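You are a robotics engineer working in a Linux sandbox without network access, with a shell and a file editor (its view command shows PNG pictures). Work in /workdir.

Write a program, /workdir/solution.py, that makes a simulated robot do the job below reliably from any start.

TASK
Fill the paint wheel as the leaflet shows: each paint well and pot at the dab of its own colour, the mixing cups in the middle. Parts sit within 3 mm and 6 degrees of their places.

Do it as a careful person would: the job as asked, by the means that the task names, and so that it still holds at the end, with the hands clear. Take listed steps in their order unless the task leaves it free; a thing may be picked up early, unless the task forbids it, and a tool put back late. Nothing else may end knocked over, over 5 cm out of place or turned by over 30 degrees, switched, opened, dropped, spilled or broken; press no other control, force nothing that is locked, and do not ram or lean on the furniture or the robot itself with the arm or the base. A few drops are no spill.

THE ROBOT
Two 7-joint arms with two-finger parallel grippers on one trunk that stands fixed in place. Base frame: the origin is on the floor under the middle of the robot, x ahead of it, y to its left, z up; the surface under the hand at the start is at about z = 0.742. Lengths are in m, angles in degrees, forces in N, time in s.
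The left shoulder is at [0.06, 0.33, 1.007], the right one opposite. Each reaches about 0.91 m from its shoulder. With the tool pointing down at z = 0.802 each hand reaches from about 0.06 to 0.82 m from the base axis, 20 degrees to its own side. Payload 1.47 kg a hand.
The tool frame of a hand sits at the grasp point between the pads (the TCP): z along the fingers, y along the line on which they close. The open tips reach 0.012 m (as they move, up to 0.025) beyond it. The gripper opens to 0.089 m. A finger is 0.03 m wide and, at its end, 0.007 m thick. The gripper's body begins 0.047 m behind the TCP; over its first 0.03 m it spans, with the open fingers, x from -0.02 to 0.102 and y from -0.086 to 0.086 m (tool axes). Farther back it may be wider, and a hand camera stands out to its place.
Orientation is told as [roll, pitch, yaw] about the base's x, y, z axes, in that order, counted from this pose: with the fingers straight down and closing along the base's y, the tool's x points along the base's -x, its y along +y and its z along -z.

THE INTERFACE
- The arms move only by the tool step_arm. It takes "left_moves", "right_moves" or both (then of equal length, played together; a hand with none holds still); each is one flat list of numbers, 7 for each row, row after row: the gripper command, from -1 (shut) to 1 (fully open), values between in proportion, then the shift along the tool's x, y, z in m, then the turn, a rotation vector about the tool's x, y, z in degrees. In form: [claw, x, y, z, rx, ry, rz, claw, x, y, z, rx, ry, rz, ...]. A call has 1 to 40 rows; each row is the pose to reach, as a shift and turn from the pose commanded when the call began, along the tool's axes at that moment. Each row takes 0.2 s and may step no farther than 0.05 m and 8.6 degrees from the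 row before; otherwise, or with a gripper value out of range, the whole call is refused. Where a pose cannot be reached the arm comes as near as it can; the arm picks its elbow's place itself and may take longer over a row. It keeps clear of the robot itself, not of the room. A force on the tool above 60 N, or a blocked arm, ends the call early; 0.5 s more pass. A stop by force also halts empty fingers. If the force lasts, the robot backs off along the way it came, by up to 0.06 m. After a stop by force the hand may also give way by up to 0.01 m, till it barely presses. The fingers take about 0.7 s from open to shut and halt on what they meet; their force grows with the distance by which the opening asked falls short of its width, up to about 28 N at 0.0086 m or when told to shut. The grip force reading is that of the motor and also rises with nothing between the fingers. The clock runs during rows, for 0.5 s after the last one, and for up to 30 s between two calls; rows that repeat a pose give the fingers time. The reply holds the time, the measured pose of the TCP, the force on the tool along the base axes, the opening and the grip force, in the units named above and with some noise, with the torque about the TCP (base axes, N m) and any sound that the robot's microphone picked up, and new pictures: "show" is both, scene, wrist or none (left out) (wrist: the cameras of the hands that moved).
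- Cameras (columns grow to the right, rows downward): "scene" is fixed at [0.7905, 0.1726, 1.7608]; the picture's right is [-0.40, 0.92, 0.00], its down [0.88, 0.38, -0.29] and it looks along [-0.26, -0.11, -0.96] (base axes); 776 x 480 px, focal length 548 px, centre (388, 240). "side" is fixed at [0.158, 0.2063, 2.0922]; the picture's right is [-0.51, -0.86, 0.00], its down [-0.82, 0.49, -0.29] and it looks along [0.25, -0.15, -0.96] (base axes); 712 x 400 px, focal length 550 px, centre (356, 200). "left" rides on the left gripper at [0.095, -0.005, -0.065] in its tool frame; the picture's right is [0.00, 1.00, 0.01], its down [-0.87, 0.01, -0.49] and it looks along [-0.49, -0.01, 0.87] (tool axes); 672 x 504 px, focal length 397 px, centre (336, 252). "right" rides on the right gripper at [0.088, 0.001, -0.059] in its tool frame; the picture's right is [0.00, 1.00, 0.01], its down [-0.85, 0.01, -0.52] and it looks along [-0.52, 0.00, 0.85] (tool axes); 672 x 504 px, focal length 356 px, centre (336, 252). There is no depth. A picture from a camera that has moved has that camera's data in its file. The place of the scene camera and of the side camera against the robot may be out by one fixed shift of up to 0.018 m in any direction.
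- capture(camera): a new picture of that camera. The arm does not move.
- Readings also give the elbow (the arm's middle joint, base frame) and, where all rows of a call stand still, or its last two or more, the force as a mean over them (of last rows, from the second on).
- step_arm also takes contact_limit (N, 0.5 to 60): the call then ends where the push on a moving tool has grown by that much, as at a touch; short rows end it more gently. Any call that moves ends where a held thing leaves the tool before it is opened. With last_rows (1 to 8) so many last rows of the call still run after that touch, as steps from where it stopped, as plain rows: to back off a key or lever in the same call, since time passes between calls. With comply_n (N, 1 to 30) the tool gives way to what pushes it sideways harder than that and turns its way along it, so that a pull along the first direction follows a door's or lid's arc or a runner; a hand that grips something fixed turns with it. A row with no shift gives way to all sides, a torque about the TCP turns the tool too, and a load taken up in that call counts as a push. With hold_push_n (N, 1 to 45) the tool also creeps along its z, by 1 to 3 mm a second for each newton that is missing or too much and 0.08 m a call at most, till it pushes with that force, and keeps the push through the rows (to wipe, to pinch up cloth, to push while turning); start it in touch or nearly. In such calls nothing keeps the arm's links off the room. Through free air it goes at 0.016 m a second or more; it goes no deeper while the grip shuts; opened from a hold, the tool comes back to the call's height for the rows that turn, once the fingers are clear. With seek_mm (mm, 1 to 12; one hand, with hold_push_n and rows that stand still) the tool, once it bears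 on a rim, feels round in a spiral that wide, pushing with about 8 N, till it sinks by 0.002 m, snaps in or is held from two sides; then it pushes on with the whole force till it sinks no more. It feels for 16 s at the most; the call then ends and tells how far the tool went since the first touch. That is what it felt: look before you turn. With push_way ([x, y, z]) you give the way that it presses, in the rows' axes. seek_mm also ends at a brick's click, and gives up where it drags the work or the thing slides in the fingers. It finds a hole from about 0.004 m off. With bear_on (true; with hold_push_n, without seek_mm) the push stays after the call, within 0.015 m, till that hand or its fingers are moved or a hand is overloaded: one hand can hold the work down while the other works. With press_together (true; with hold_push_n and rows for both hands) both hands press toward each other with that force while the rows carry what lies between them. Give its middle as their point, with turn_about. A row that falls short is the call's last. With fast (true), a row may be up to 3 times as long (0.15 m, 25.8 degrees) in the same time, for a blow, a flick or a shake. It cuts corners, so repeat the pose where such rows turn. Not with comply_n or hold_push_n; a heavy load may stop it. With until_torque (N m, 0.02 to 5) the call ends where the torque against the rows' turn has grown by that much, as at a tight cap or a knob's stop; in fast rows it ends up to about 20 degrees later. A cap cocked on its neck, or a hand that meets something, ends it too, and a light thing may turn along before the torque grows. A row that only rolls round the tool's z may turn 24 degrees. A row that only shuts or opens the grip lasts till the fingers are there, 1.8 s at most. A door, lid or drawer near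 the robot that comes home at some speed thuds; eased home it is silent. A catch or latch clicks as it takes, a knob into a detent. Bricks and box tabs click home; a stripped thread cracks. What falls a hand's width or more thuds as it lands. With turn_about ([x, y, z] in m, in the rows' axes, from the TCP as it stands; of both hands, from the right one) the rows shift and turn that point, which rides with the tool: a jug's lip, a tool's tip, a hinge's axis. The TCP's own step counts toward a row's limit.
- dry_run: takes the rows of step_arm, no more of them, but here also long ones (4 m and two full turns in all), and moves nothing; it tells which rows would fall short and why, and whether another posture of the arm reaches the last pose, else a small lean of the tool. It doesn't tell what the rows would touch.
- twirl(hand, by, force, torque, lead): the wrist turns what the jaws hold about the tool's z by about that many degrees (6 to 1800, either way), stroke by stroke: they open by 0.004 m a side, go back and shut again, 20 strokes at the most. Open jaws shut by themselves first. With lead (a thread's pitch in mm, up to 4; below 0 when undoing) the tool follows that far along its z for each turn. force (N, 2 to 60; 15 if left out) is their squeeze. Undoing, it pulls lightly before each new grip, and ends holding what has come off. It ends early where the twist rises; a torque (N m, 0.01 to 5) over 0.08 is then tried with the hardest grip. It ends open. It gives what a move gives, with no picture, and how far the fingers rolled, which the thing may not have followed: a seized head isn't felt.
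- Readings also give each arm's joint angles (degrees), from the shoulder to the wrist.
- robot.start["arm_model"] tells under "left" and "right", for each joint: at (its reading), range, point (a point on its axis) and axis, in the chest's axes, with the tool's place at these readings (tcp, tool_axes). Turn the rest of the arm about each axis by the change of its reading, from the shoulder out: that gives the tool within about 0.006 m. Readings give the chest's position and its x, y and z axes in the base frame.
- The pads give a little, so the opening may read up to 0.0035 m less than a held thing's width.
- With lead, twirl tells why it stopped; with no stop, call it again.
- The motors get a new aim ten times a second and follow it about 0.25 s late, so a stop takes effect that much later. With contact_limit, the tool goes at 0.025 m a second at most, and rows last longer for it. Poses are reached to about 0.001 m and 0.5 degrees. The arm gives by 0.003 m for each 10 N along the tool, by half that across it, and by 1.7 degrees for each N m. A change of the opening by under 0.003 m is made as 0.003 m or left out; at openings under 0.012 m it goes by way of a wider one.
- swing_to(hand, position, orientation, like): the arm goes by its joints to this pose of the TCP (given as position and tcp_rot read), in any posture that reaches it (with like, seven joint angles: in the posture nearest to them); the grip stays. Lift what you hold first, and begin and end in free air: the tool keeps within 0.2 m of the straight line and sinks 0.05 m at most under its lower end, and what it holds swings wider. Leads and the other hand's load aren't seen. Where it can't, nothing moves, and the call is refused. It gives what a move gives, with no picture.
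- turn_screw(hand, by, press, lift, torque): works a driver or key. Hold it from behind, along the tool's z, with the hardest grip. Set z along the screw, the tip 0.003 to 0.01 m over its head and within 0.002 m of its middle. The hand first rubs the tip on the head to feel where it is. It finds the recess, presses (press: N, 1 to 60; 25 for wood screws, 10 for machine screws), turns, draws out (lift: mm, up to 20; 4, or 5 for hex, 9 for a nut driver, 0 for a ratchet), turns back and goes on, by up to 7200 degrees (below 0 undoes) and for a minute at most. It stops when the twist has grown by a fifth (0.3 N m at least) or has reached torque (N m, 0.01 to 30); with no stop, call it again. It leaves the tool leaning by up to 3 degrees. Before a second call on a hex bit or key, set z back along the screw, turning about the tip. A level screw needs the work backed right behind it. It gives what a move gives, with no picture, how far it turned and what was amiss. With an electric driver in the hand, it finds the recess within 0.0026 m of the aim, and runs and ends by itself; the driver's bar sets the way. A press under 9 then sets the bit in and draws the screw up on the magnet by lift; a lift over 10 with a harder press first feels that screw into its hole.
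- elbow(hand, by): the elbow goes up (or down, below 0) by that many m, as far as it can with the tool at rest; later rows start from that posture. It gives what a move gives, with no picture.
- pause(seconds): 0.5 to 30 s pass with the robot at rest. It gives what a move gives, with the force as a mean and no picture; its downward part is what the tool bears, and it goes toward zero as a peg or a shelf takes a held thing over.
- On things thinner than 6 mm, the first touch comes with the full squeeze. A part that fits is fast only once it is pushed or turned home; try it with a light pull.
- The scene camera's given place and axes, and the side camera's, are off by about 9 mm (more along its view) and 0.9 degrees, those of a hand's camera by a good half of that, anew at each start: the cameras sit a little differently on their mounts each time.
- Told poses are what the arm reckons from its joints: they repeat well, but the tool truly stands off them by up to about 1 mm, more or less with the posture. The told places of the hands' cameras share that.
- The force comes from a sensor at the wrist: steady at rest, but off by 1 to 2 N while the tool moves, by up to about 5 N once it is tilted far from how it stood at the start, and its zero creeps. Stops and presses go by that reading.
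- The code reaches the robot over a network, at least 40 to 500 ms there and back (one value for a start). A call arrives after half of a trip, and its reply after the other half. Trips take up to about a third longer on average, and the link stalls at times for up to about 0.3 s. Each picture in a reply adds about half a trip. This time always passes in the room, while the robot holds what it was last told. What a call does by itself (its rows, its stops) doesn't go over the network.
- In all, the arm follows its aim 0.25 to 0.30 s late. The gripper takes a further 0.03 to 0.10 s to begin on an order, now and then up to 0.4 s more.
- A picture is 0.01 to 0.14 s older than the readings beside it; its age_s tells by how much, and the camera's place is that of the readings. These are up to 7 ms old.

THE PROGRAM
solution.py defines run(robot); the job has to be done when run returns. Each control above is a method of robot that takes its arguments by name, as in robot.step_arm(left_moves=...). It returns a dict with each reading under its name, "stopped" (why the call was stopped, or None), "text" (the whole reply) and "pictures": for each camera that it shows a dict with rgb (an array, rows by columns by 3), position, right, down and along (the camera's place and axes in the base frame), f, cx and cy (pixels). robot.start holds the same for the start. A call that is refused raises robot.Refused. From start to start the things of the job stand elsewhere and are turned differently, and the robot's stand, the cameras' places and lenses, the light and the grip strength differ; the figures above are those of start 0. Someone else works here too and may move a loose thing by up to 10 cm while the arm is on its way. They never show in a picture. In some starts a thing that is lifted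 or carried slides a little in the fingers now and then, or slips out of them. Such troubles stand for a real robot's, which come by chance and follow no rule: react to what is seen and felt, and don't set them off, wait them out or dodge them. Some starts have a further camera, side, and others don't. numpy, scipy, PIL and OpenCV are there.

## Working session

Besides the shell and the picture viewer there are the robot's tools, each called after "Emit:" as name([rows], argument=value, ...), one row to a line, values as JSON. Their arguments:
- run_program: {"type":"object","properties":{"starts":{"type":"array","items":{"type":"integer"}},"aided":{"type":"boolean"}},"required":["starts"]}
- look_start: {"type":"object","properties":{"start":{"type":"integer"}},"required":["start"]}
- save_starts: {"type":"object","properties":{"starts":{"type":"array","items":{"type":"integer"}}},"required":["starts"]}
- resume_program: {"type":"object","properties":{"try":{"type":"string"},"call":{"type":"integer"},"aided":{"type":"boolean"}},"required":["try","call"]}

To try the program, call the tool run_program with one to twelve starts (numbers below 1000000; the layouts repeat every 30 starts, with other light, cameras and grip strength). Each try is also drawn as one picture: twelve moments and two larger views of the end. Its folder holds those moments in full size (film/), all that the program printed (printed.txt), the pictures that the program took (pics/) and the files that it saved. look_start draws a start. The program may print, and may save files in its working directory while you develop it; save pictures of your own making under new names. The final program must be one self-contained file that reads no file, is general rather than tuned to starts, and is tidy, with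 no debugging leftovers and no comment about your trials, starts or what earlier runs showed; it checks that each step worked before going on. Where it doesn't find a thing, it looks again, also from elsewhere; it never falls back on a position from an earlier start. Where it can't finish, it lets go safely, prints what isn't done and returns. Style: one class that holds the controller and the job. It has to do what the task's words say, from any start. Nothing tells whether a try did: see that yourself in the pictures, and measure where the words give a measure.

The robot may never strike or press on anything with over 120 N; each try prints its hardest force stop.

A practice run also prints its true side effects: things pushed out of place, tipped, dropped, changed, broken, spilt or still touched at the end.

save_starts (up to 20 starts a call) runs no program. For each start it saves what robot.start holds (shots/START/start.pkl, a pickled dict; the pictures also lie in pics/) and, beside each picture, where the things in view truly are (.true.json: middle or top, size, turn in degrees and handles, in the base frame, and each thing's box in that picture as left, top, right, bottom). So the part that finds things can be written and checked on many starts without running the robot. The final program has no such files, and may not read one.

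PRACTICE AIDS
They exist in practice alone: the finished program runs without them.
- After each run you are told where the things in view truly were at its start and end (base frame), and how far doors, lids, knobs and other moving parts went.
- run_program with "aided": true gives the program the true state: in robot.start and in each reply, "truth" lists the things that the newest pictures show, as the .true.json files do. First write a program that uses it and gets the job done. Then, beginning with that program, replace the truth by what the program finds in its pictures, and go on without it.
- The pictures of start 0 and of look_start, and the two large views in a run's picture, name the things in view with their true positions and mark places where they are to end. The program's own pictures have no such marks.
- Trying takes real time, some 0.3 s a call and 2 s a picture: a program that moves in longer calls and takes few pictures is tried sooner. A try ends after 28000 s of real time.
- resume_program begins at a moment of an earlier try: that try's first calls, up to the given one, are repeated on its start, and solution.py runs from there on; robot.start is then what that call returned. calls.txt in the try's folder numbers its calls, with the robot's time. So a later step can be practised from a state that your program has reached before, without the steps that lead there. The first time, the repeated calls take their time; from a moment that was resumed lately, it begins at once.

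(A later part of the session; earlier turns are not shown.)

```bash
cd /workdir && ls -la . src dev runs && cat src/00_head.py
```

```text
.:
total 40
drwxr-xr-x  9 agent agent 4096 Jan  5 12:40 .
drwxr-xr-x 22 root  root  4096 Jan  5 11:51 ..
drwxr-xr-x  2 agent agent 4096 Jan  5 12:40 dev
drwxr-xr-x  2 agent agent 4096 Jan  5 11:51 pics
drwxr-xr-x  8 agent agent 4096 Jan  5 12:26 runs
drwxr-xr-x 38 agent agent 4096 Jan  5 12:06 shots
-rw-r--r--  1 agent agent 3611 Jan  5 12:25 solution.py
drwxr-xr-x  2 agent agent 4096 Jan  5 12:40 src
drwxr-xr-x  3 agent agent 4096 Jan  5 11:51 start0
drwxr-xr-x  2 agent agent 4096 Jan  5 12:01 view

dev:
total 72
drwxr-xr-x 2 agent agent  4096 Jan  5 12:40 .
drwxr-xr-x 9 agent agent  4096 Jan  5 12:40 ..
-rw-r--r-- 1 agent agent  2665 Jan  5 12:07 base.py
-rw-r--r-- 1 agent agent 29756 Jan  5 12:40 core.py
-rw-r--r-- 1 agent agent  3381 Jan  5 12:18 fitdims.py
-rw-r--r-- 1 agent agent  1349 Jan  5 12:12 geo.py
-rw-r--r-- 1 agent agent  2003 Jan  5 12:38 iktest.py
-rw-r--r-- 1 agent agent  2643 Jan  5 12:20 leaf.py
-rw-r--r-- 1 agent agent   587 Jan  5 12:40 load.py
-rw-r--r-- 1 agent agent   616 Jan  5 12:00 mont.py
-rw-r--r-- 1 agent agent  1327 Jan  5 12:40 t1.py

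runs:
total 32
drwxr-xr-x 8 agent agent 4096 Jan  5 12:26 .
drwxr-xr-x 9 agent agent 4096 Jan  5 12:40 ..
drwxr-xr-x 4 agent agent 4096 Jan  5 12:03 003_start1
drwxr-xr-x 4 agent agent 4096 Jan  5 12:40 005_start1
drwxr-xr-x 4 agent agent 4096 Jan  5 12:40 006_start18
drwxr-xr-x 4 agent agent 4096 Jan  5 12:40 006_start2
drwxr-xr-x 4 agent agent 4096 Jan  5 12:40 006_start27
drwxr-xr-x 4 agent agent 4096 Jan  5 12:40 006_start8

src:
total 40
drwxr-xr-x 2 agent agent  4096 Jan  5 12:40 .
drwxr-xr-x 9 agent agent  4096 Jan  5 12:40 ..
-rw-r--r-- 1 agent agent  7797 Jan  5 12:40 00_head.py
-rw-r--r-- 1 agent agent 12135 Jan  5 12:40 10_vision.py
-rw-r--r-- 1 agent agent  3921 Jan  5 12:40 20_parts.py
-rw-r--r-- 1 agent agent  5903 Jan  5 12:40 40_arm.py
"""Fills the paint wheel in the leaflet's order: paint wells, gouache pots, mixing cups.

Lengths are in metres and angles in degrees. The pose of a hand is the array
[x, y, z, lean along x, lean along y, heading]: the lean tips the fingers away
from straight down, the heading points to the camera's side of the hand. The
pose of a thing is a pair (middle of its top, rotation matrix).
"""
from types import SimpleNamespace as Record

import cv2
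import numpy as np
from scipy import ndimage
from scipy.optimize import least_squares, linear_sum_assignment
from scipy.sparse.csgraph import dijkstra
from scipy.spatial.transform import Rotation

# The kit at its nominal size; its actual scale is measured.
HALF = {"well": (0.020, 0.015), "pot": (0.017, 0.017), "cup": (0.022, 0.022)}
HEIGHT = {"well": 0.018, "pot": 0.021, "cup": 0.024}
RIM = {"well": 0.0014, "pot": 0.002, "cup": 0.0026}
PLATE_HALF, PLATE_HEIGHT, WALL_HEIGHT = 0.135, 0.012, 0.007
CREST, CHAMFER_FOOT, WALL_WIDTH, PLAY = 0.0063, 0.0052, 0.0028, 0.0004
WELL_CIRCLE, DAB_CIRCLE, POT_CIRCLE, CUP_CIRCLE = 0.090, 0.1255, 0.1485, 0.031
LEAFLET_WIDTH, LEAFLET_LENGTH, LEAFLET_SLOPE = 0.42, 0.297, 62.0

# Each paint: its kind of part, the bearing of its dab on the wheel, its colour against white.
PAINTS = {
    "scarlet": ("well", 0, (0.88, 0.20, 0.18)),
    "orange": ("well", 30, (1.00, 0.50, 0.16)),
    "ochre": ("well", 60, (0.85, 0.61, 0.22)),
    "lemon yellow": ("well", 90, (1.00, 0.92, 0.24)),
    "lamp black": ("well", 120, (0.19, 0.19, 0.20)),
    "pale grey": ("well", 150, (0.64, 0.66, 0.70)),
    "umber": ("well", 180, (0.48, 0.28, 0.18)),
    "sap green": ("well", 210, (0.31, 0.57, 0.18)),
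    "turquoise": ("well", 240, (0.16, 0.64, 0.70)),
    "ultramarine": ("well", 270, (0.17, 0.24, 0.72)),
    "violet": ("well", 300, (0.46, 0.23, 0.65)),
    "rose": ("well", 330, (0.97, 0.46, 0.66)),
    "sky blue": ("pot", 45, (0.40, 0.70, 0.96)),
    "mint green": ("pot", 135, (0.47, 0.88, 0.65)),
    "crimson": ("pot", 225, (0.60, 0.15, 0.22)),
    "sand": ("pot", 315, (0.92, 0.79, 0.54)),
}
LEAFLET_STEPS = (
    ("scarlet", "orange", "ochre", "lemon yellow"),
    ("turquoise", "ultramarine", "violet", "rose"),
    ("lamp black", "pale grey", "umber", "sap green"),
    ("sand", "crimson", "mint green", "sky blue"),
    ("mixing",),
)

# The robot.
HANDS = {"left": 1, "right": -1}
USUAL_TABLE = 0.742
UPPER_ARM, FOREARM, FOREARM_BEND, WRIST_OFFSET, HAND_LENGTH = 0.2977, 0.3512, 12.75, 0.076, 0.247
FULL_OPENING, FINGER_HALF_WIDTH, FINGER_THICKNESS = 0.089, 0.015, 0.007
HOVER = 0.09
# Balls (x, y, z, radius; tool axes) that hold the hand. The first one holds the fingers.
HAND_BALLS = np.array([
    (0, 0, 0.005, 0.042), (0, 0.055, -0.047, 0.028), (0, -0.055, -0.047, 0.028),
    (0, 0.022, -0.078, 0.038), (0, -0.022, -0.078, 0.038), (0, 0.012, -0.125, 0.042),
    (0, -0.012, -0.125, 0.042), (0, 0, -0.172, 0.05), (0, 0, -0.215, 0.044),
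    (0, 0, -0.258, 0.044), (-0.04, 0, -0.1, 0.03), (0.058, 0, -0.105, 0.02),
])
UP = np.array([0.0, 0.0, 1.0])


class PaintWheelJob:
    """The controller of both arms, what is known about the table, and the job itself."""

    def __init__(self, robot):
        self.robot = robot
        self.reading = robot.start
        self.chest = np.array(robot.start["chest position"], float)
        self.arm_model = robot.start["arm_model"]
        self.shoulder = {hand: self.chest + self.arm_model[hand]["point"][0] for hand in HANDS}
        self.jaws = {hand: FULL_OPENING for hand in HANDS}
        self.fixed_cameras = [name for name in robot.start["pictures"] if name not in HANDS]
        self.mount = {name: np.zeros(6) for name in robot.start["pictures"]}
        self.cast = {name: np.ones(3) for name in robot.start["pictures"]}
        self.hand_balls = {hand: self.balls_with_camera(hand) for hand in HANDS}
        self.random = np.random.default_rng(0)
        self.table, self.scale = USUAL_TABLE, 1.0
        self.wheel = self.leaflet = self.held = None
        self.walls, self.posts, self.parts = [], [], []
        self.seats = [self.new_seat(name, kind, bearing) for name, (kind, bearing, _) in PAINTS.items()]
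        self.seats += [self.new_seat("mixing", "cup", bearing) for bearing in (90, 210, 330)]

    # ------------------------------------------------------------------ geometry

    @staticmethod
    def turn(vector):
        return Rotation.from_rotvec(vector, degrees=True).as_matrix()

    @staticmethod
    def unit(vectors):
        return vectors / (np.linalg.norm(vectors, axis=-1, keepdims=True) + 1e-12)

    @staticmethod
    def toward(bearing):
        """Level unit vectors with these bearings."""
        angle = np.radians(bearing)
        return np.stack([np.cos(angle), np.sin(angle), np.zeros_like(angle)], -1)

    @staticmethod
    def bearing(vectors):
        return np.degrees(np.arctan2(vectors[..., 1], vectors[..., 0]))

    @staticmethod
    def wrap(angle, period=360.0):
        return (angle + period / 2) % period - period / 2

    @staticmethod
    def tilt(rotation):
        return np.degrees(np.arccos(np.clip(rotation[2, 2], -1, 1)))

    @staticmethod
    def combinations(*axes):
        """One row for each combination of the values on the axes."""
        return np.stack(np.meshgrid(*axes, indexing="ij"), -1).reshape(-1, len(axes)).astype(float)

    def new_seat(self, name, kind, bearing):
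        circle = {"well": WELL_CIRCLE, "pot": POT_CIRCLE, "cup": CUP_CIRCLE}[kind]
        way = self.toward(bearing)
        return Record(name=name, kind=kind, bearing=bearing, middle=circle * way,
                      dab=(DAB_CIRCLE if kind == "well" else circle) * way)

    def on_wheel(self, points):
        """Base-frame places of points given in the wheel's nominal frame."""
        return self.wheel[0] + self.scale * points @ self.wheel[1].T

    def seated_pose(self, seat):
        top = self.on_wheel(seat.middle + HEIGHT[seat.kind] * UP)
        return top, self.wheel[1] @ self.turn(seat.bearing * UP)

    def outline(self, kind, count=24, spread=0.78):
        """Points round a part of nominal size, with their outward normals."""
        length, width = HALF[kind]
        if kind != "well":
            normals = self.toward(np.arange(count) * 360 / count)
            return length * normals, normals
        normals = np.repeat(self.toward(np.arange(4) * 90.0), count // 4, 0)
        along = np.tile(np.linspace(-spread, spread, count // 4), 4)[:, None]
        return (normals + along * np.cross(UP, normals)) * (length, width, 0), normals

    def rim_model(self, kind):
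        """The bright rim of a part: points on its inner and outer edge, and its tangents."""
        points, normals = self.outline(kind, 40)
        return np.stack([(points - RIM[kind] * normals) * self.scale, points * self.scale,
                         np.cross(UP, normals)])

    def wall_model(self, scale):
        """The bright tops of the seats' walls, in the form of rim_model."""
        pieces = []
        for seat in self.seats:
            rotation = self.turn(seat.bearing * UP)
            points, normals = (item @ rotation.T for item in self.outline(seat.kind, 20, 0.6))
            inner = seat.middle + points + PLAY * normals
            outer = inner + WALL_WIDTH * normals
            pieces.append(np.stack([(inner + CHAMFER_FOOT * UP) * scale, (outer + CREST * UP) * scale,
                                    np.cross(UP, normals)]))
        return np.concatenate(pieces, 1)

    def hull(self, kind, pose, grow=0.0):
        """Points whose convex hull is the body of a part."""
        points, normals = self.outline(kind, 16, 1.0)
        top = points * self.scale + grow * normals
        return pose[0] + np.vstack([top, top - HEIGHT[kind] * self.scale * UP]) @ pose[1].T
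```

```bash
cd /workdir && cat src/10_vision.py
```

```text
    # ------------------------------------------------------------------ pictures

    def new_view(self, camera, picture):
        """A picture with its camera's geometry and a mask of what the robot doesn't hide."""
        axes = np.stack([picture["right"], picture["down"], picture["along"]], 1)
        rgb = np.asarray(picture["rgb"], np.float32)
        view = Record(camera=camera, rgb=rgb, focal=float(picture["f"]),
                      centre=np.array([picture["cx"], picture["cy"]]) - 0.5,
                      told=(np.array(picture["position"], float), Rotation.from_matrix(axes).as_matrix()),
                      pale=np.log((rgb / self.cast[camera]).min(2).astype(np.float32) + 60),
                      clear=np.zeros(rgb.shape[:2], np.float32))
        self.set_mount(view, self.mount[camera])
        view.clear[2:-2, 2:-2] = 1
        for hand in HANDS:
            if hand == camera:
                for finger in self.finger_boxes(hand):
                    self.blot(view, view.clear, finger)
            else:
                ball = self.unit(self.combinations(*[(-1, -0.4, 0.4, 1)] * 3))
                for middle, radius in zip(*self.present_balls(hand)):
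                    self.blot(view, view.clear, middle + (radius + 0.012) * ball)
        return view

    def set_mount(self, view, error):
        """Corrects the told place of a view's camera by a shift and a turn in its own axes."""
        view.place = view.told[0] + view.told[1] @ error[:3]
        view.axes = view.told[1] @ self.turn(error[3:])

    def look(self, camera):
        return self.new_view(camera, self.robot.capture(camera=camera)["pictures"][camera])

    @staticmethod
    def project(view, points):
        local = (points - view.place) @ view.axes
        return local[..., :2] / np.maximum(local[..., 2:], 1e-3) * view.focal + view.centre

    @staticmethod
    def sample(image, pixels):
        """The image's values at these pixels; zero outside it."""
        flat = np.clip(pixels.reshape(-1, 2), -9, 9999).astype(np.float32)
        sheet = np.pad(flat, ((0, -len(flat) % 2048), (0, 0))).reshape(-1, 2048, 2)
        values = cv2.remap(image, sheet, None, cv2.INTER_LINEAR)
        return values.reshape(-1, *image.shape[2:])[:len(flat)].reshape(pixels.shape[:-1] + image.shape[2:])

    def sees(self, view, points):
        return self.sample(view.clear, self.project(view, points)) > 0.99

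    def blot(self, view, mask, points):
        """Clears the mask where the convex body round the points appears."""
        points = points[(points - view.place) @ view.axes[:, 2] > 0.02]
        if len(points) > 2:
            cv2.fillConvexPoly(mask, cv2.convexHull(self.project(view, points).round().astype(np.int32)), 0)

    def sheet(self, low, high, height, step):
        """A level grid of points; its rows follow x and its columns y."""
        xs, ys = np.arange(low[0], high[0], step), np.arange(low[1], high[1], step)
        return self.combinations(xs, ys, [height]).reshape(len(xs), len(ys), 3)

    @staticmethod
    def shifted_mean(layers, offsets, border):
        """The mean of the layers, each read at its own offset; a border is cut off all round."""
        rows, columns = np.array(layers[0].shape) - 2 * border
        total = np.zeros((rows, columns), np.float32)
        for layer, (row, column) in zip(layers, np.round(offsets).astype(int) + border):
            total += layer[row:row + rows, column:column + columns]
        return total / len(layers)

    def find_ridges(self, view, model, pose, reach, clear):
        """Seeks each piece of a bright ridge within reach of where the pose puts it."""
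        inner, outer, tangent = model @ pose[1].T
        middle = pose[0] + (inner + outer) / 2
        pixels = self.project(view, middle)
        along = self.project(view, middle + 0.0012 * tangent) - pixels
        across = self.unit(along[:, ::-1] * (-1, 1))
        span = self.project(view, pose[0] + outer) - self.project(view, pose[0] + inner)
        half = np.maximum(abs((span * across).sum(1)) / 2, 0.9)
        sight = view.place - middle
        zoom = view.focal / np.maximum(-sight @ view.axes[:, 2], 0.04)
        slope = (sight * np.cross(tangent, pose[1][:, 2])).sum(1) / np.maximum(sight @ pose[1][:, 2], 1e-6)
        shifts = np.linspace(-1, 1, 41) * np.maximum(reach * zoom, 1.8)[:, None]
        probes = half[:, None] * (-1, -1, 1, 1) + (-0.9, 0.9, -0.9, 0.9)
        spots = pixels[:, None, None] + (shifts[:, :, None] + probes[:, None])[..., None] * across[:, None, None]
        level = np.mean([self.sample(view.pale, spots + k * along[:, None, None]) for k in (-1, 0, 1)], 0)
        rise, fall = level[..., 1] - level[..., 0], level[..., 2] - level[..., 3]
        strength = ndimage.gaussian_filter1d(rise + fall + np.minimum(rise, fall), 1.0, axis=1)
        best, index = strength.argmax(1), np.arange(len(middle))
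        shown = (self.sample(clear, spots[:, 14:27:6]).min((1, 2)) > 0.99) & (abs(slope) < 2.2)
        found = shown & (best > 0) & (best < 40) & (strength[index, best] > 0.05)
        return Record(points=((model[0] + model[1]) / 2)[found], across=across[found], zoom=zoom[found],
                      pixels=(pixels + shifts[index, best, None] * across)[found], shown=int(shown.sum()))

    def misfit(self, view, ridges, pose, stretch=1.0):
        """How many pixels each ridge piece lies beside its place under the pose."""
        pixels = self.project(view, pose[0] + stretch * ridges.points @ pose[1].T)
        return ((pixels - ridges.pixels) * ridges.across).sum(1)

    def fit(self, views, model, pose, slack, reaches=(0.003, 0.0015, 0.0008), masks=None):
        """Fits a ridge model's pose to views; slack tells how far it may shift and turn."""
        masks = masks or [view.clear for view in views]
        slack, change = np.asarray(slack, float), np.zeros(6)

        def moved(by):
            return pose[0] + by[:3] * slack[:3], self.turn(by[3:] * slack[3:]) @ pose[1]

        def errors(by):
            return np.concatenate([self.misfit(view, each, moved(by)) for view, each in zip(views, ridges)])

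        for reach in reaches:
            ridges = [self.find_ridges(view, model, moved(change), reach, mask)
                      for view, mask in zip(views, masks)]
            zoom = np.concatenate([each.zoom for each in ridges])
            error = errors(change)
            slopes = np.stack([errors(change + 0.01 * axis) - error for axis in np.eye(6)], 1) / 0.01
            step = np.zeros(6)
            for width in (1.0, 0.5, 0.25, 0.2, 0.2):
                spread = np.maximum(width * reach * zoom, 0.5)
                weighted = slopes.T / (1 + ((error + slopes @ step) / spread) ** 2) ** 2
                step = -np.linalg.solve(weighted @ slopes + np.eye(6), weighted @ error + change)
            change = change + step
        agreeing = int((abs(errors(change)) < np.maximum(0.0003 * zoom, 0.6)).sum())
        shown = sum(each.shown for each in ridges)
        return Record(pose=moved(change), agreeing=agreeing, quality=agreeing / max(shown, 1),
                      shown=shown / len(views) / model.shape[1])

    # ------------------------------------------------------------------ the wheel

    @staticmethod
    def chroma(rgb):
        logs = np.log(np.asarray(rgb, np.float32) + 0.08)
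        return logs - logs.mean(-1, keepdims=True)

    def match_dabs(self, view, middle, reach, yaws, scales):
        """Finds the wheel roughly, by the pattern of its coloured dabs."""
        step, border = 0.003, 58
        extent = reach + border * step
        grid = self.sheet(middle[:2] - extent, middle[:2] + extent, self.table + PLATE_HEIGHT, step)
        pixels = self.project(view, grid)
        chroma = self.chroma(view.rgb / 200)
        chroma -= np.median(chroma[::8, ::8], (0, 1))
        chroma = self.sample(chroma * view.clear[..., None], pixels)
        strength = np.linalg.norm(chroma, axis=2)
        layers, dabs = [], []
        for seat in self.seats:
            hue = self.chroma(PAINTS[seat.name][2]) if seat.name in PAINTS else np.zeros(3)
            if np.linalg.norm(hue) > 0.2:
                alike = np.clip((chroma @ self.unit(hue) / (strength + 1e-6) - 0.75) / 0.2, 0, 1)
                layers.append(cv2.GaussianBlur(alike * np.clip(strength / 0.2 - 0.4, 0, 1), (0, 0), 1.2))
                dabs.append(seat.dab)
        best = Record(score=-1.0)
        for yaw, scale in self.combinations(yaws, scales):
            rotation = self.turn(yaw * UP)
            score = self.shifted_mean(layers, (np.array(dabs) @ rotation.T)[:, :2] * scale / step, border)
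            row, column = np.unravel_index(score.argmax(), score.shape)
            if score[row, column] > best.score:
                best = Record(score=score[row, column], scale=scale,
                              pose=(grid[row + border, column + border], rotation))
        return best

    def spot_wheel(self, views):
        """Takes the wheel's rough pose from the view that shows it best; tells whether one does."""
        best = max((self.match_dabs(view, np.array([0.62, 0.0]), np.array([0.25, 0.35]),
                                    np.arange(0, 360, 4), self.scale * np.array([0.94, 1.0, 1.06]))
                    for view in views), key=lambda match: match.score)
        if best.score > 0.3:
            self.wheel = best.pose
        return best.score > 0.3

    def sight_wheel(self, view):
        """The walls' ridges in a view whose camera isn't calibrated yet, or None."""
        yaw = self.bearing(self.wheel[1][:, 0])
        match = self.match_dabs(view, self.wheel[0], 0.06, yaw + np.arange(-6, 6.1, 1.5),
                                np.arange(0.86, 1.15, 0.02))
        model = self.wall_model(match.scale)
        fit = self.fit([view], model, match.pose, (0.004, 0.004, 0.004, 0.7, 0.7, 2),
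                       (0.005, 0.004, 0.003, 0.0015, 0.001))
        if fit.quality < 0.45 or fit.agreeing < 60:
            return None
        ridges = self.find_ridges(view, model, fit.pose, 0.0008, view.clear)
        plate = self.toward(np.arange(15, 360, 30.0)) * 0.123 * match.scale @ fit.pose[1].T + fit.pose[0]
        white = self.sample(view.rgb, self.project(view, plate[self.sees(view, plate)]))
        return Record(view=view, ridges=ridges, scale=match.scale, pose=fit.pose, white=white)

    def calibrate(self, sightings):
        """Solves for the wheel's pose and scale and for how each camera sits on its mount."""
        cameras = sorted({each.view.camera for each in sightings})
        slack = np.array([[0.004] * 3 + [0.45] * 3 if name in HANDS else [0.012] * 3 + [0.8] * 3
                          for name in cameras])
        place, rotation = sightings[-1].pose

        def unpack(x):
            return ((place + x[:3] * 0.001, self.turn(x[3] * UP) @ self.turn(self.bearing(rotation[:, 0]) * UP)),
                    sightings[-1].scale + x[4] * 0.01, x[5:5 + slack.size].reshape(-1, 6) * slack,
                    x[5 + slack.size:].reshape(-1, 3) * 0.0004)

        def errors(x, spread):
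            pose, scale, mounts, drifts = unpack(x)
            terms = [x[5:]]
            for each, drift in zip(sightings, drifts):
                self.set_mount(each.view, mounts[cameras.index(each.view.camera)])
                error = self.misfit(each.view, each.ridges, (pose[0] + drift, pose[1]), scale / each.scale)
                terms.append(0.7 * error / (1 + (error / spread) ** 2) ** 0.35)
            return np.concatenate(terms)

        x = np.zeros(5 + slack.size + 3 * len(sightings))
        for spread in (50.0, 0.5):
            x = least_squares(errors, x, args=(spread,), method="lm", max_nfev=12 * len(x)).x
        self.wheel, self.scale, mounts, _ = unpack(x)
        self.table = self.wheel[0][2] - PLATE_HEIGHT * self.scale
        for name, mount in zip(cameras, mounts):
            white = np.vstack([each.white for each in sightings if each.view.camera == name]) + 1
            self.mount[name] = mount
            self.cast[name] = np.median(white / white.mean(1, keepdims=True), 0)
```

```bash
cd /workdir && cat src/20_parts.py src/40_arm.py dev/load.py dev/t1.py
```

```text
    # ------------------------------------------------------------------ the parts

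    def rim_guesses(self, view, low, high, ground):
        """Kinds and poses of outlines that look like the rim of a part standing on the ground."""
        step, border = 0.00125, 24
        grid = self.sheet(low - border * step, high + border * step, ground + 0.021 * self.scale, step)
        pixels = self.project(view, grid)
        pale = cv2.GaussianBlur(self.sample(view.pale, pixels), (0, 0), 0.6)
        shown = cv2.erode(self.sample(view.clear, pixels), np.ones((5, 5))) > 0.99
        gap = np.clip(1.8 * (view.place[2] - ground) / view.focal / step, 2.0, 3.5)
        layers = []
        for way in self.toward(np.arange(12) * 15.0) * gap:
            sides = [cv2.warpAffine(pale, np.float32([[1, 0, k * way[1]], [0, 1, k * way[0]]]), pale.shape[::-1])
                     for k in (-1, 1)]
            ridge = np.clip((pale - np.maximum(*sides)) / 0.04, 0, 1) * shown
            layers.append(np.maximum(ridge, 0.6 * cv2.dilate(ridge, np.ones((3, 3)))))
        guesses = []
        for kind in HALF:
            points, normals = self.outline(kind, 20)
            yaws = np.arange(0, 180, 6.0) if kind == "well" else np.zeros(1)
            scores = np.stack([self.shifted_mean(
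                [layers[k] for k in np.round((self.bearing(normals) + yaw) / 15).astype(int) % 12],
                (points @ self.turn(yaw * UP).T)[:, :2] * self.scale / step, border) for yaw in yaws])
            score = scores.max(0)
            peaks = np.argwhere((score > 0.45) & (score == cv2.dilate(score, np.ones((17, 17)))))
            for row, column in sorted(peaks, key=lambda peak: -score[tuple(peak)])[:30]:
                ray = grid[row + border, column + border] - view.place
                top = view.place + ray * (ground + HEIGHT[kind] * self.scale - view.place[2]) / ray[2]
                guesses.append((kind, (top, self.turn(yaws[scores[:, row, column].argmax()] * UP))))
        return guesses

    def over_plate(self, points, margin=0.0):
        local = (points - self.wheel[0]) @ self.wheel[1]
        return abs(local[..., :2]).max(-1) < PLATE_HALF * self.scale + margin

    def colour_of(self, view, kind, pose):
        """The colour inside a rim, against the rim's own white."""
        points, _ = self.outline(kind)
        inside = pose[0] + np.vstack([points * 0.35, points * 0.55]) * self.scale @ pose[1].T
        inside = inside[self.sees(view, inside)]
        rim = pose[0] + self.rim_model(kind)[:2].mean(0) @ pose[1].T
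        rim = rim[self.sees(view, rim)]
        if len(inside) < 8 or len(rim) < 8:
            return None
        paint, white = (self.sample(view.rgb, self.project(view, spots)) / self.cast[view.camera]
                        for spots in (inside, rim))
        return np.median(paint, 0) / (np.percentile(white.mean(1), 75) + 1)

    def parts_in(self, view, low, high):
        """The parts that stand upright on the table within these bounds."""
        found = []
        for kind, pose in self.rim_guesses(view, low, high, self.table):
            if self.over_plate(pose[0]):
                continue
            fit = self.fit([view], self.rim_model(kind), pose, (0.003, 0.003, 0.0003, 0.1, 0.1, 6),
                           (0.002, 0.001))
            colour = self.colour_of(view, kind, fit.pose)
            if fit.quality > 0.62 and fit.shown > 0.6 and colour is not None:
                distance = np.linalg.norm(fit.pose[0] - view.place)
                found.append(Record(kind=kind, pose=fit.pose, colour=colour, quality=fit.quality,
                                    weight=fit.agreeing * view.focal / distance))
        kept = []
        for each in sorted(found, key=lambda each: -each.weight):
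            if all(np.linalg.norm(each.pose[0] - other.pose[0]) > 0.024 for other in kept):
                kept.append(each)
        return kept

    # ------------------------------------------------------------------ the arms' shape

    def tool(self, hand):
        """The measured place and axes of a hand's tool."""
        turned = Rotation.from_euler("xyz", self.reading[hand + "_tcp_rot"], degrees=True).as_matrix()
        return np.array(self.reading[hand + "_position"], float), turned * (-1, 1, -1)

    def leaning(self, poses):
        return self.turn(np.stack([poses[..., 4], -poses[..., 3], np.zeros_like(poses[..., 3])], -1))

    def tool_axes(self, poses):
        return self.leaning(poses) @ self.turn(poses[..., 5:] * UP) * (1, -1, -1)

    def hand_pose(self, hand):
        """The measured pose; the last joint tells which full turn the heading is on."""
        place, axes = self.tool(hand)
        pose = np.r_[place, self.unit(axes[:2, 2]) * self.tilt(-axes), 0.0]
        heading = self.bearing(self.leaning(pose).T @ axes[:, 0])
        near = self.bearing(place - self.shoulder[hand]) + HANDS[hand] * self.reading[hand + "_joint angles"][6]
        pose[5] = near + self.wrap(heading - near)
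        return pose

    @staticmethod
    def tip_length(opening):
        """How far the finger tips reach beyond the TCP."""
        return np.sqrt(0.055 ** 2 - (opening / 2 - 0.009) ** 2) - 0.0299

    def finger_boxes(self, hand):
        place, axes = self.tool(hand)
        opening = self.reading[hand + "_opening"]
        box = self.combinations((-0.0165, 0.0165), (opening / 2 - 0.0003, opening / 2 + 0.014),
                                (-0.04, self.tip_length(opening) + 0.002))
        return [place + box * (1, side, 1) @ axes.T for side in (-1, 1)]

    def balls_with_camera(self, hand):
        place, axes = self.tool(hand)
        picture = self.robot.start["pictures"][hand]
        housing = np.array(picture["position"]) - 0.016 * np.array(picture["along"])
        return np.vstack([HAND_BALLS, np.r_[(housing - place) @ axes, 0.025]])

    def posture(self, hand, poses):
        """The arm at each pose with its elbow up, and the degrees that its joints have to spare."""
        axes = self.tool_axes(poses)
        along = axes[..., 2]
        flange = poses[:, :3] - HAND_LENGTH * along
        forearm = self.unit((flange - self.shoulder[hand]) * (1, 1, 0))
        for _ in range(4):
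            offset = self.unit(forearm - (forearm * along).sum(1, keepdims=True) * along)
            wrist = flange - WRIST_OFFSET * offset
            span = np.linalg.norm(wrist - self.shoulder[hand], axis=1, keepdims=True)
            line = (wrist - self.shoulder[hand]) / span
            hinge = self.unit(np.cross(UP, line))
            ahead = np.clip((span ** 2 + UPPER_ARM ** 2 - FOREARM ** 2) / (2 * span), -UPPER_ARM, UPPER_ARM)
            elbow = self.shoulder[hand] + ahead * line + np.sqrt(UPPER_ARM ** 2 - ahead ** 2) * np.cross(line, hinge)
            chord, bend = self.unit(wrist - elbow), np.radians(FOREARM_BEND)
            forearm = np.cos(bend) * chord + np.sin(bend) * np.cross(hinge, chord)
        outward = self.bearing(line)
        swing = self.wrap(self.bearing(np.einsum("nji,nj->ni", self.leaning(poses), offset)) - outward)
        twist = poses[:, 5] - outward - swing
        flex = np.degrees(np.arccos(np.clip((forearm * along).sum(1), -1, 1)))
        spare = np.min([166 - abs(twist), 100 - abs(swing), flex - 13,
                        (0.642 - span[:, 0]) * 1000, (span[:, 0] - 0.23) * 1000], 0)
        return Record(place=poses[:, :3], axes=axes, wrist=wrist, elbow=elbow, hinge=hinge,
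                      forearm=forearm, twist=twist, spare=spare)

    def arm_balls(self, hand, arm):
        """Middles and radii of balls that hold the arm in each of the postures."""
        balls = self.hand_balls[hand]
        flange = arm.place - HAND_LENGTH * arm.axes[..., 2]
        knuckle = self.unit(np.cross(arm.forearm, arm.axes[..., 2]))
        outer = HANDS[hand] * arm.hinge
        links = [((flange + arm.wrist) / 2 + 0.01 * arm.axes[..., 2], 0.05),
                 (arm.wrist + 0.03 * knuckle, 0.052), (arm.wrist - 0.03 * knuckle, 0.052),
                 (arm.wrist - 0.09 * arm.forearm, 0.07), (arm.wrist - 0.18 * arm.forearm, 0.06),
                 (arm.wrist - 0.27 * arm.forearm + 0.03 * outer, 0.075),
                 (arm.elbow, 0.065), (arm.elbow + 0.065 * outer, 0.062),
                 ((arm.elbow + self.shoulder[hand]) / 2, 0.07)]
        middles = np.concatenate([arm.place[:, None] + np.einsum("nij,kj->nki", arm.axes, balls[:, :3]),
                                  np.stack([middle for middle, _ in links], 1)], 1)
        return middles, np.r_[balls[:, 3], [radius for _, radius in links]]

    def chain(self, hand, joints):
        """The arm at these joint angles, in the form of posture, with its Jacobian."""
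        model = self.arm_model[hand]
        turns = self.turn(self.unit(np.array(model["axis"])) * (joints - np.array(model["at"]))[:, None])
        rotation, shift, points, axes = np.eye(3), self.chest, [], []
        for point, axis, turn in zip(np.array(model["point"]), np.array(model["axis"]), turns):
            points.append(rotation @ point + shift)
            axes.append(rotation @ axis)
            shift, rotation = shift + rotation @ (point - turn @ point), rotation @ turn
        points, axes, place = np.array(points), np.array(axes), rotation @ model["tcp"] + shift
        return Record(place=place[None], axes=(rotation @ np.array(model["tool_axes"]).T)[None],
                      wrist=points[4:5], elbow=points[3:4], hinge=axes[3:4],
                      forearm=axes[4:5] * np.sign(axes[4] @ (points[4] - points[3])),
                      jacobian=np.vstack([np.cross(axes, place - points).T, axes.T]))

    def present_balls(self, hand):
        middles, radii = self.arm_balls(hand, self.chain(hand, np.array(self.reading[hand + "_joint angles"])))
        return middles[0], radii

import sys,glob,pickle,types,time; sys.path.insert(0,'/workdir/dev')
import numpy as np,cv2
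from geo import truth; from mont import mont
open('/workdir/dev/core.py','w').write(''.join(open(f).read() for f in sorted(glob.glob('/workdir/src/*.py'))))
from core import *
np.set_printoptions(suppress=True,linewidth=200,precision=3)
def job_for(start): return PaintWheelJob(types.SimpleNamespace(start=start))
def shots(run):
    D=pickle.load(open(f'/workdir/runs/{run}/data.pkl','rb')); return D,job_for(D['start'])
def view(j,s): j.reading=s['last']; return j.new_view(s['cam'],s['pic'])
from load import *
for run in sys.argv[1:]:
    D,j=shots(run);T=truth(int(run.split('start')[1]));b=T['paint wheel base']
    S=[s for s in D['shots'] if s['tag']!='grip' and not s['last']['stopped'] or s['cam'] in('scene','side')]
    V=[view(j,s) for s in S];t=time.time()
    print(run,j.spot_wheel(V[:1]),j.wheel[0],j.bearing(j.wheel[1][:,0]),b['centre'],b['yaw'],round(time.time()-t,1))
    G=[j.sight_wheel(v) for v in V];print([len(g.ridges.points) if g else None for g in G],round(time.time()-t,1))
    j.calibrate([g for g in G if g]);print((j.wheel[0]*1000).round(1),round(j.table,4),b['foot_top_z'],round(j.scale*.27,4),b['size'][0],round(time.time()-t,1))
    V=[view(j,s) for s in S];pickle.dump((vars(j),V),open(f'runs/{run}/cal.pkl','wb'))
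    for s,v in zip(S,V):
        if s['tag']=='wheel':continue
        t=time.time();F=j.parts_in(v,np.array([.28,-.65]),np.array([1.0,.65]));out=[]
        for f in F:
            n,tt=min(T.items(),key=lambda kv:np.linalg.norm(kv[1]['centre'][:2]-f.pose[0][:2]));e=np.linalg.norm(tt['centre'][:2]-f.pose[0][:2])
            out.append('%s%s:%.0f/%.0f'%(f.kind[0],'' if f.kind in n else '!!',e*1000,f.quality*10) if e<.015 else '%s(%.2f,%.2f)/%.0f'%(f.kind[0],*f.pose[0][:2],f.quality*10))
        print(' ',v.camera,len(F),round(time.time()-t,1),' '.join(sorted(out)))
```

```bash
cd /workdir && cat dev/base.py dev/iktest.py dev/leaf.py dev/geo.py dev/mont.py
```

```text
import numpy as np, pickle, cv2
from scipy.spatial.transform import Rotation as Rot
R0=np.diag([-1.,1.,-1.]); R1=np.diag([1.,-1.,-1.])
def rpy(r,p,y): return Rot.from_euler('xyz',[r,p,y],degrees=True).as_matrix()@R0
def rot(c): return (Rot.from_rotvec([c[4],-c[3],0],degrees=True)*Rot.from_euler('z',c[5],degrees=True)).as_matrix()@R1
SH={'left':np.array([.06,.33,1.007]),'right':np.array([.06,-.33,1.007])}
class Arm:
    def __init__(s,robot):
        s.r=robot; s.last=robot.start; s.n=0; s.c={}; s.log=[]; s.shots=[]
        for h in SH: s.sync(h,robot.start)
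        s.g={h:robot.start[h+'_opening']/0.089*2-1 for h in('left','right')}
    def sync(s,h,o):
        p=np.array(o[h+'_position']);R=rpy(*o[h+'_tcp_rot']); z=R[:,2]
        a=np.degrees(np.arccos(np.clip(-z[2],-1,1))); L=z[:2]/max(1e-9,np.hypot(*z[:2]))*a
        Q=Rot.from_rotvec([L[1],-L[0],0],degrees=True).as_matrix().T@R
        ph=np.degrees(np.arctan2(Q[1,0],Q[0,0])); d=p-SH[h]
        ex=np.degrees(np.arctan2(d[1],d[0]))+o[h+'_joint angles'][6]*(1 if h=='left' else -1)
        s.c[h]=np.array([*p,*L,ph+360*np.round((ex-ph)/360)])
    def move(s,h,c=None,g=None,step=0.045,hold=0,quiet=False,**kw):
        c0=s.c[h]; c=c0 if c is None else np.array(c,float)
        if g is not None: s.g[h]=float(np.clip(g/0.089*2-1,-1,1))
        d=c-c0; n=int(max(1,np.ceil(np.linalg.norm(d[:3])/step),np.ceil(np.linalg.norm(d[3:])/7.5)))
        if n+hold>40:
            s.move(h,c0+d/2,step=step,quiet=True); return s.move(h,c,step=step,hold=hold,**kw)
        rows=[];Ra=rot(c0)
        for i in list(range(1,n+1))+[n]*hold:
            q=c0+d*i/n; rows+=[s.g[h],*(Ra.T@(q[:3]-c0[:3])),*Rot.from_matrix(Ra.T@rot(q)).as_rotvec(degrees=True)]
        o=s.r.step_arm(**{h+'_moves':[float(x) for x in rows]},**kw); s.last=o; s.c[h]=c
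        e=np.array(o[h+'_position'])-c[:3]; er=Rot.from_matrix(rpy(*o[h+'_tcp_rot'])@rot(c).T).as_rotvec(degrees=True)
        s.log.append((h,c,{k:v for k,v in o.items() if k not in('pictures','truth')}))
        if not quiet: print(h[0],o['time'],c.round(4).tolist(),'e',(e*1000).round(1),er.round(1),'F',o[h+'_ft_force'],o[h+'_opening'],o['stopped'],o[h+'_joint angles'])
        if o['stopped'] or np.linalg.norm(e)>0.005:
            print([l for l in o['text'].split('\n') if not l.startswith(('left_','right_','chest','time'))]); s.sync(h,o)
        return o
    def shot(s,c,tag=''):
        o=s.r.capture(camera=c)
        s.shots.append({'cam':c,'tag':tag,'pic':o['pictures'][c],'last':{k:v for k,v in s.last.items() if k!='pictures'}})
        return o
    def save(s): pickle.dump({'shots':s.shots,'log':s.log,'start':s.r.start},open('data.pkl','wb'))
import sys; sys.path.insert(0,'/workdir/dev')
from base import *; from geo import *
def fk(m,q):
    R=np.eye(3);t=np.array([0,0,1.007]);P=[];A=[]
    for p,a,d in zip(np.array(m['point']),np.array(m['axis']),np.radians(q-np.array(m['at']))):
        P.append(R@p+t);A.append(R@a);T=cv2.Rodrigues(a/np.linalg.norm(a)*d)[0];t=t+R@(p-T@p);R=R@T
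    return np.array(P),np.array(A),R@m['tcp']+t,R@np.array(m['tool_axes']).T
def track(m,q,c0,c1,w):
    d=c1-c0;n=int(max(1,np.ceil(np.linalg.norm(d[:3])/.045),np.ceil(np.linalg.norm(d[3:])/7.5)))
    for i in range(1,n+1):
        c=c0+d*i/n
        for it in range(4):
            P,A,p,R=fk(m,q);J=np.r_[np.cross(A,p-P).T,A.T]*w;e=np.r_[c[:3]-p,Rot.from_matrix(rot(c)@R.T).as_rotvec()]
            q=q+np.degrees(w*(J.T@np.linalg.solve(J@J.T+1e-5*np.eye(6),e)))
    return q
if __name__=='__main__':
  for f in ('005_start1','006_start2','006_start27'):
    D=pickle.load(open(f'runs/{f}/data.pkl','rb'))
    for h in SH:
        m=D['start']['arm_model'][h];L=[(c,o) for hh,c,o in D['log'] if hh==h][:14];out=[]
        for (c0,o0),(c1,o1) in zip(L,L[1:]):
            q=track(m,np.array(o0[h+'_joint angles']),c0,c1,np.ones(7));qt=np.array(o1[h+'_joint angles'])
            out.append((round(float((q-qt)[2]),1),round(1000*np.linalg.norm(fk(m,q)[0][3]-o1[h+'_elbow'])),round(1000*np.linalg.norm(fk(m,qt)[2]-o1[h+'_position']))))
        print(f,h,out)
  for s,px in ((8,[(1112-1086,137),(1320-1086,350)]),(18,[(1218-1086,577-353),(1510-1086,645-353)])):
    D=pickle.load(open(f'runs/006_start{s}/data.pkl','rb'));c=cam(D['shots'][9]['pic']);z=truth(s)['paint wheel base']['foot_top_z'][0]
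    r=np.c_[(np.array(px)/.7-c['c'])/c['f'],[1,1]]@c['R'].T;P=c['p']+r*((z-c['p'][2])/r[:,2:]);d=P[1]-P[0];d/=np.linalg.norm(d);n=np.array([-d[1],d[0],0]);print(P.round(3),n)
    for h,cc,o in D['log']:
        if o['stopped']:
            Pj,A,_,_=fk(D['start']['arm_model'][h],np.array(o[h+'_joint angles']));print('elbow to wall',(Pj[3]-P[0])@n,A[3].round(2))
import sys; sys.path.insert(0,'/workdir/dev')
from geo import *; from mont import mont
from scipy.optimize import least_squares, minimize
# rough corners read off start 2's scene and side pictures (bottom-left, bottom-right, top-left)
d=pickle.load(open('shots/2/start.pkl','rb')); cs=cam(d['pictures']['scene']); cd=cam(d['pictures']['side'])
def frame(x,z):
    a=np.radians(x[2]);t=np.radians(x[3]); ex=np.array([np.sin(a),-np.cos(a),0]); up=np.array([np.cos(a)*np.cos(t),np.sin(a)*np.cos(t),np.sin(t)])
    return np.array([x[0],x[1],z]),ex*x[4],up*x[5]
def res(x):
    o,e,u=frame(x,.742); P=np.array([o-e/2,o+e/2,o-e/2+u,o+e/2+u])
    return np.r_[(proj(cs,P[:3])-[[235,161],[446,125],[182,11]]).ravel(),(proj(cd,P)-np.array([[199,222],[223,110],[107,168],[160,55]])/.8).ravel()]
r=least_squares(res,[.9,.1,0,55,.4,.3]);print(r.x,abs(r.fun).max()); X=r.x
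ims=[]
for s in range(30):
    d=pickle.load(open(f'shots/{s}/start.pkl','rb')); b=truth(s)['paint wheel base']; z=b['foot_top_z'][0]
    C=[cam(p) for p in d['pictures'].values()]
    def rect(c,x,w=105,h=75):
        o,e,u=frame(x,z); j,i=np.meshgrid((np.arange(w)+.5)/w-.5,1-(np.arange(h)+.5)/h)
        uv=proj(c,o+j[...,None]*e+i[...,None]*u).astype(np.float32); return cv2.remap(c['rgb'],uv[...,0],uv[...,1],cv2.INTER_CUBIC)
    if s==0: 
        d3=pickle.load(open(f'shots/2/start.pkl','rb')); zz=z; z=.742; ref=rect(cs,X,420,300); z=zz
        sift=cv2.SIFT_create(contrastThreshold=.01); k0,f0=sift.detectAndCompute(ref,None)
    obs=[]
    for c in C:
        x=np.r_[b['centre'][0]+.15,b['centre'][1],X[2:4],X[4]*1.6,X[5]*1.6]; im=rect(c,x,672,480)
        k,f=sift.detectAndCompute(im,None)
        if f is None or len(f)<5: continue
        m=[a for a,bb in cv2.BFMatcher().knnMatch(f0,f,k=2) if a.distance<.8*bb.distance]
        if len(m)<12: continue
        A=np.float32([k0[a.queryIdx].pt for a in m]);B=np.float32([k[a.trainIdx].pt for a in m])
        Hm,inl=cv2.findHomography(A,B,cv2.RANSAC,3); inl=inl[:,0]>0
        if inl.sum()<20: continue
        o,e,u=frame(x,z); obs.append((c,A[inl]/[420,300],proj(c,o+(B[inl,:1]/672-.5)*e+(1-B[inl,1:]/480)*u),cv2.warpPerspective(im,Hm,(420,300),flags=cv2.WARP_INVERSE_MAP|cv2.INTER_CUBIC)))
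    def res(x):
        o,e,u=frame(x,z); return np.concatenate([(proj(c,o+(A[:,:1]-.5)*e+(1-A[:,1:])*u)-B).ravel() for c,A,B,_ in obs])
    if not obs: print(s,'none'); continue
    r=least_squares(res,X); x=r.x
    print(s,len(obs),(x[:2]-b['centre'][:2]).round(3),x[2:].round(3),b['size'][0])
    ims.append(max(obs,key=lambda o:len(o[1])*(o[3][45:].sum(2)>0).mean()**4)[3][30:170,100:,::-1])
mont(ims,'view/a.png',5,1.1)
import numpy as np,cv2,pickle,json,glob
def cam(p):
    R=np.stack([p['right'],p['down'],p['along']],1); u,_,v=np.linalg.svd(R)
    return dict(R=u@v,p=np.array(p['position']),f=p['f'],c=np.array([p['cx']-.5,p['cy']-.5]),rgb=p['rgb'])
def proj(c,P):
    q=(P-c['p'])@c['R']; return q[...,:2]/np.maximum(q[...,2:],1e-3)*c['f']+c['c']
def plane(c,o,ex,ey,w,h,res):
    j,i=np.meshgrid(np.arange(w),np.arange(h))
    P=np.array(o)+((j-w/2)*res)[...,None]*np.array(ex)+((i-h/2)*res)[...,None]*np.array(ey)
    uv=proj(c,P).astype(np.float32)
    return cv2.remap(c['rgb'],uv[...,0],uv[...,1],cv2.INTER_CUBIC)
def grid(im,step,res):
    im=im[...,::-1].copy(); h,w=im.shape[:2]; o=im.copy()
    for k in range(-40,41):
        x=int(round(w/2+k*step/res)); y=int(round(h/2+k*step/res))
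        cv2.line(o,(x,0),(x,h),(0,0,255) if k else (0,255,0),1);cv2.line(o,(0,y),(w,y),(0,0,255) if k else (0,255,0),1)
    im=cv2.addWeighted(im,.7,o,.3,0)
    for k in range(-40,41):
        x=int(round(w/2+k*step/res)); y=int(round(h/2+k*step/res))
        cv2.putText(im,str(round(k*step*1000)),(x,12),0,.35,(0,255,255));cv2.putText(im,str(round(k*step*1000)),(0,y),0,.35,(0,255,255))
    return im
def truth(s):
    T={}
    for f in glob.glob(f'/workdir/shots/{s%30}/pics/*.true.json'):
        for t in json.load(open(f))['things']: T[t['name']]=t
    return T
import sys,cv2,numpy as np
def mont(files,out,cols,scale=1.0):
    ims=[cv2.imread(f) if isinstance(f,str) else f for f in files]
    ims=[cv2.resize(i,None,fx=scale,fy=scale,interpolation=cv2.INTER_AREA if scale<1 else cv2.INTER_CUBIC) for i in ims]
    h=max(i.shape[0] for i in ims);w=max(i.shape[1] for i in ims)
    rows=(len(ims)+cols-1)//cols
    M=np.zeros((rows*h,cols*w,3),np.uint8)
    for k,i in enumerate(ims):
        M[k//cols*h:k//cols*h+i.shape[0],k%cols*w:k%cols*w+i.shape[1]]=i
    cv2.imwrite(out,M)
if __name__=='__main__':
    mont(sys.argv[4:],sys.argv[1],int(sys.argv[2]),float(sys.argv[3]))
```

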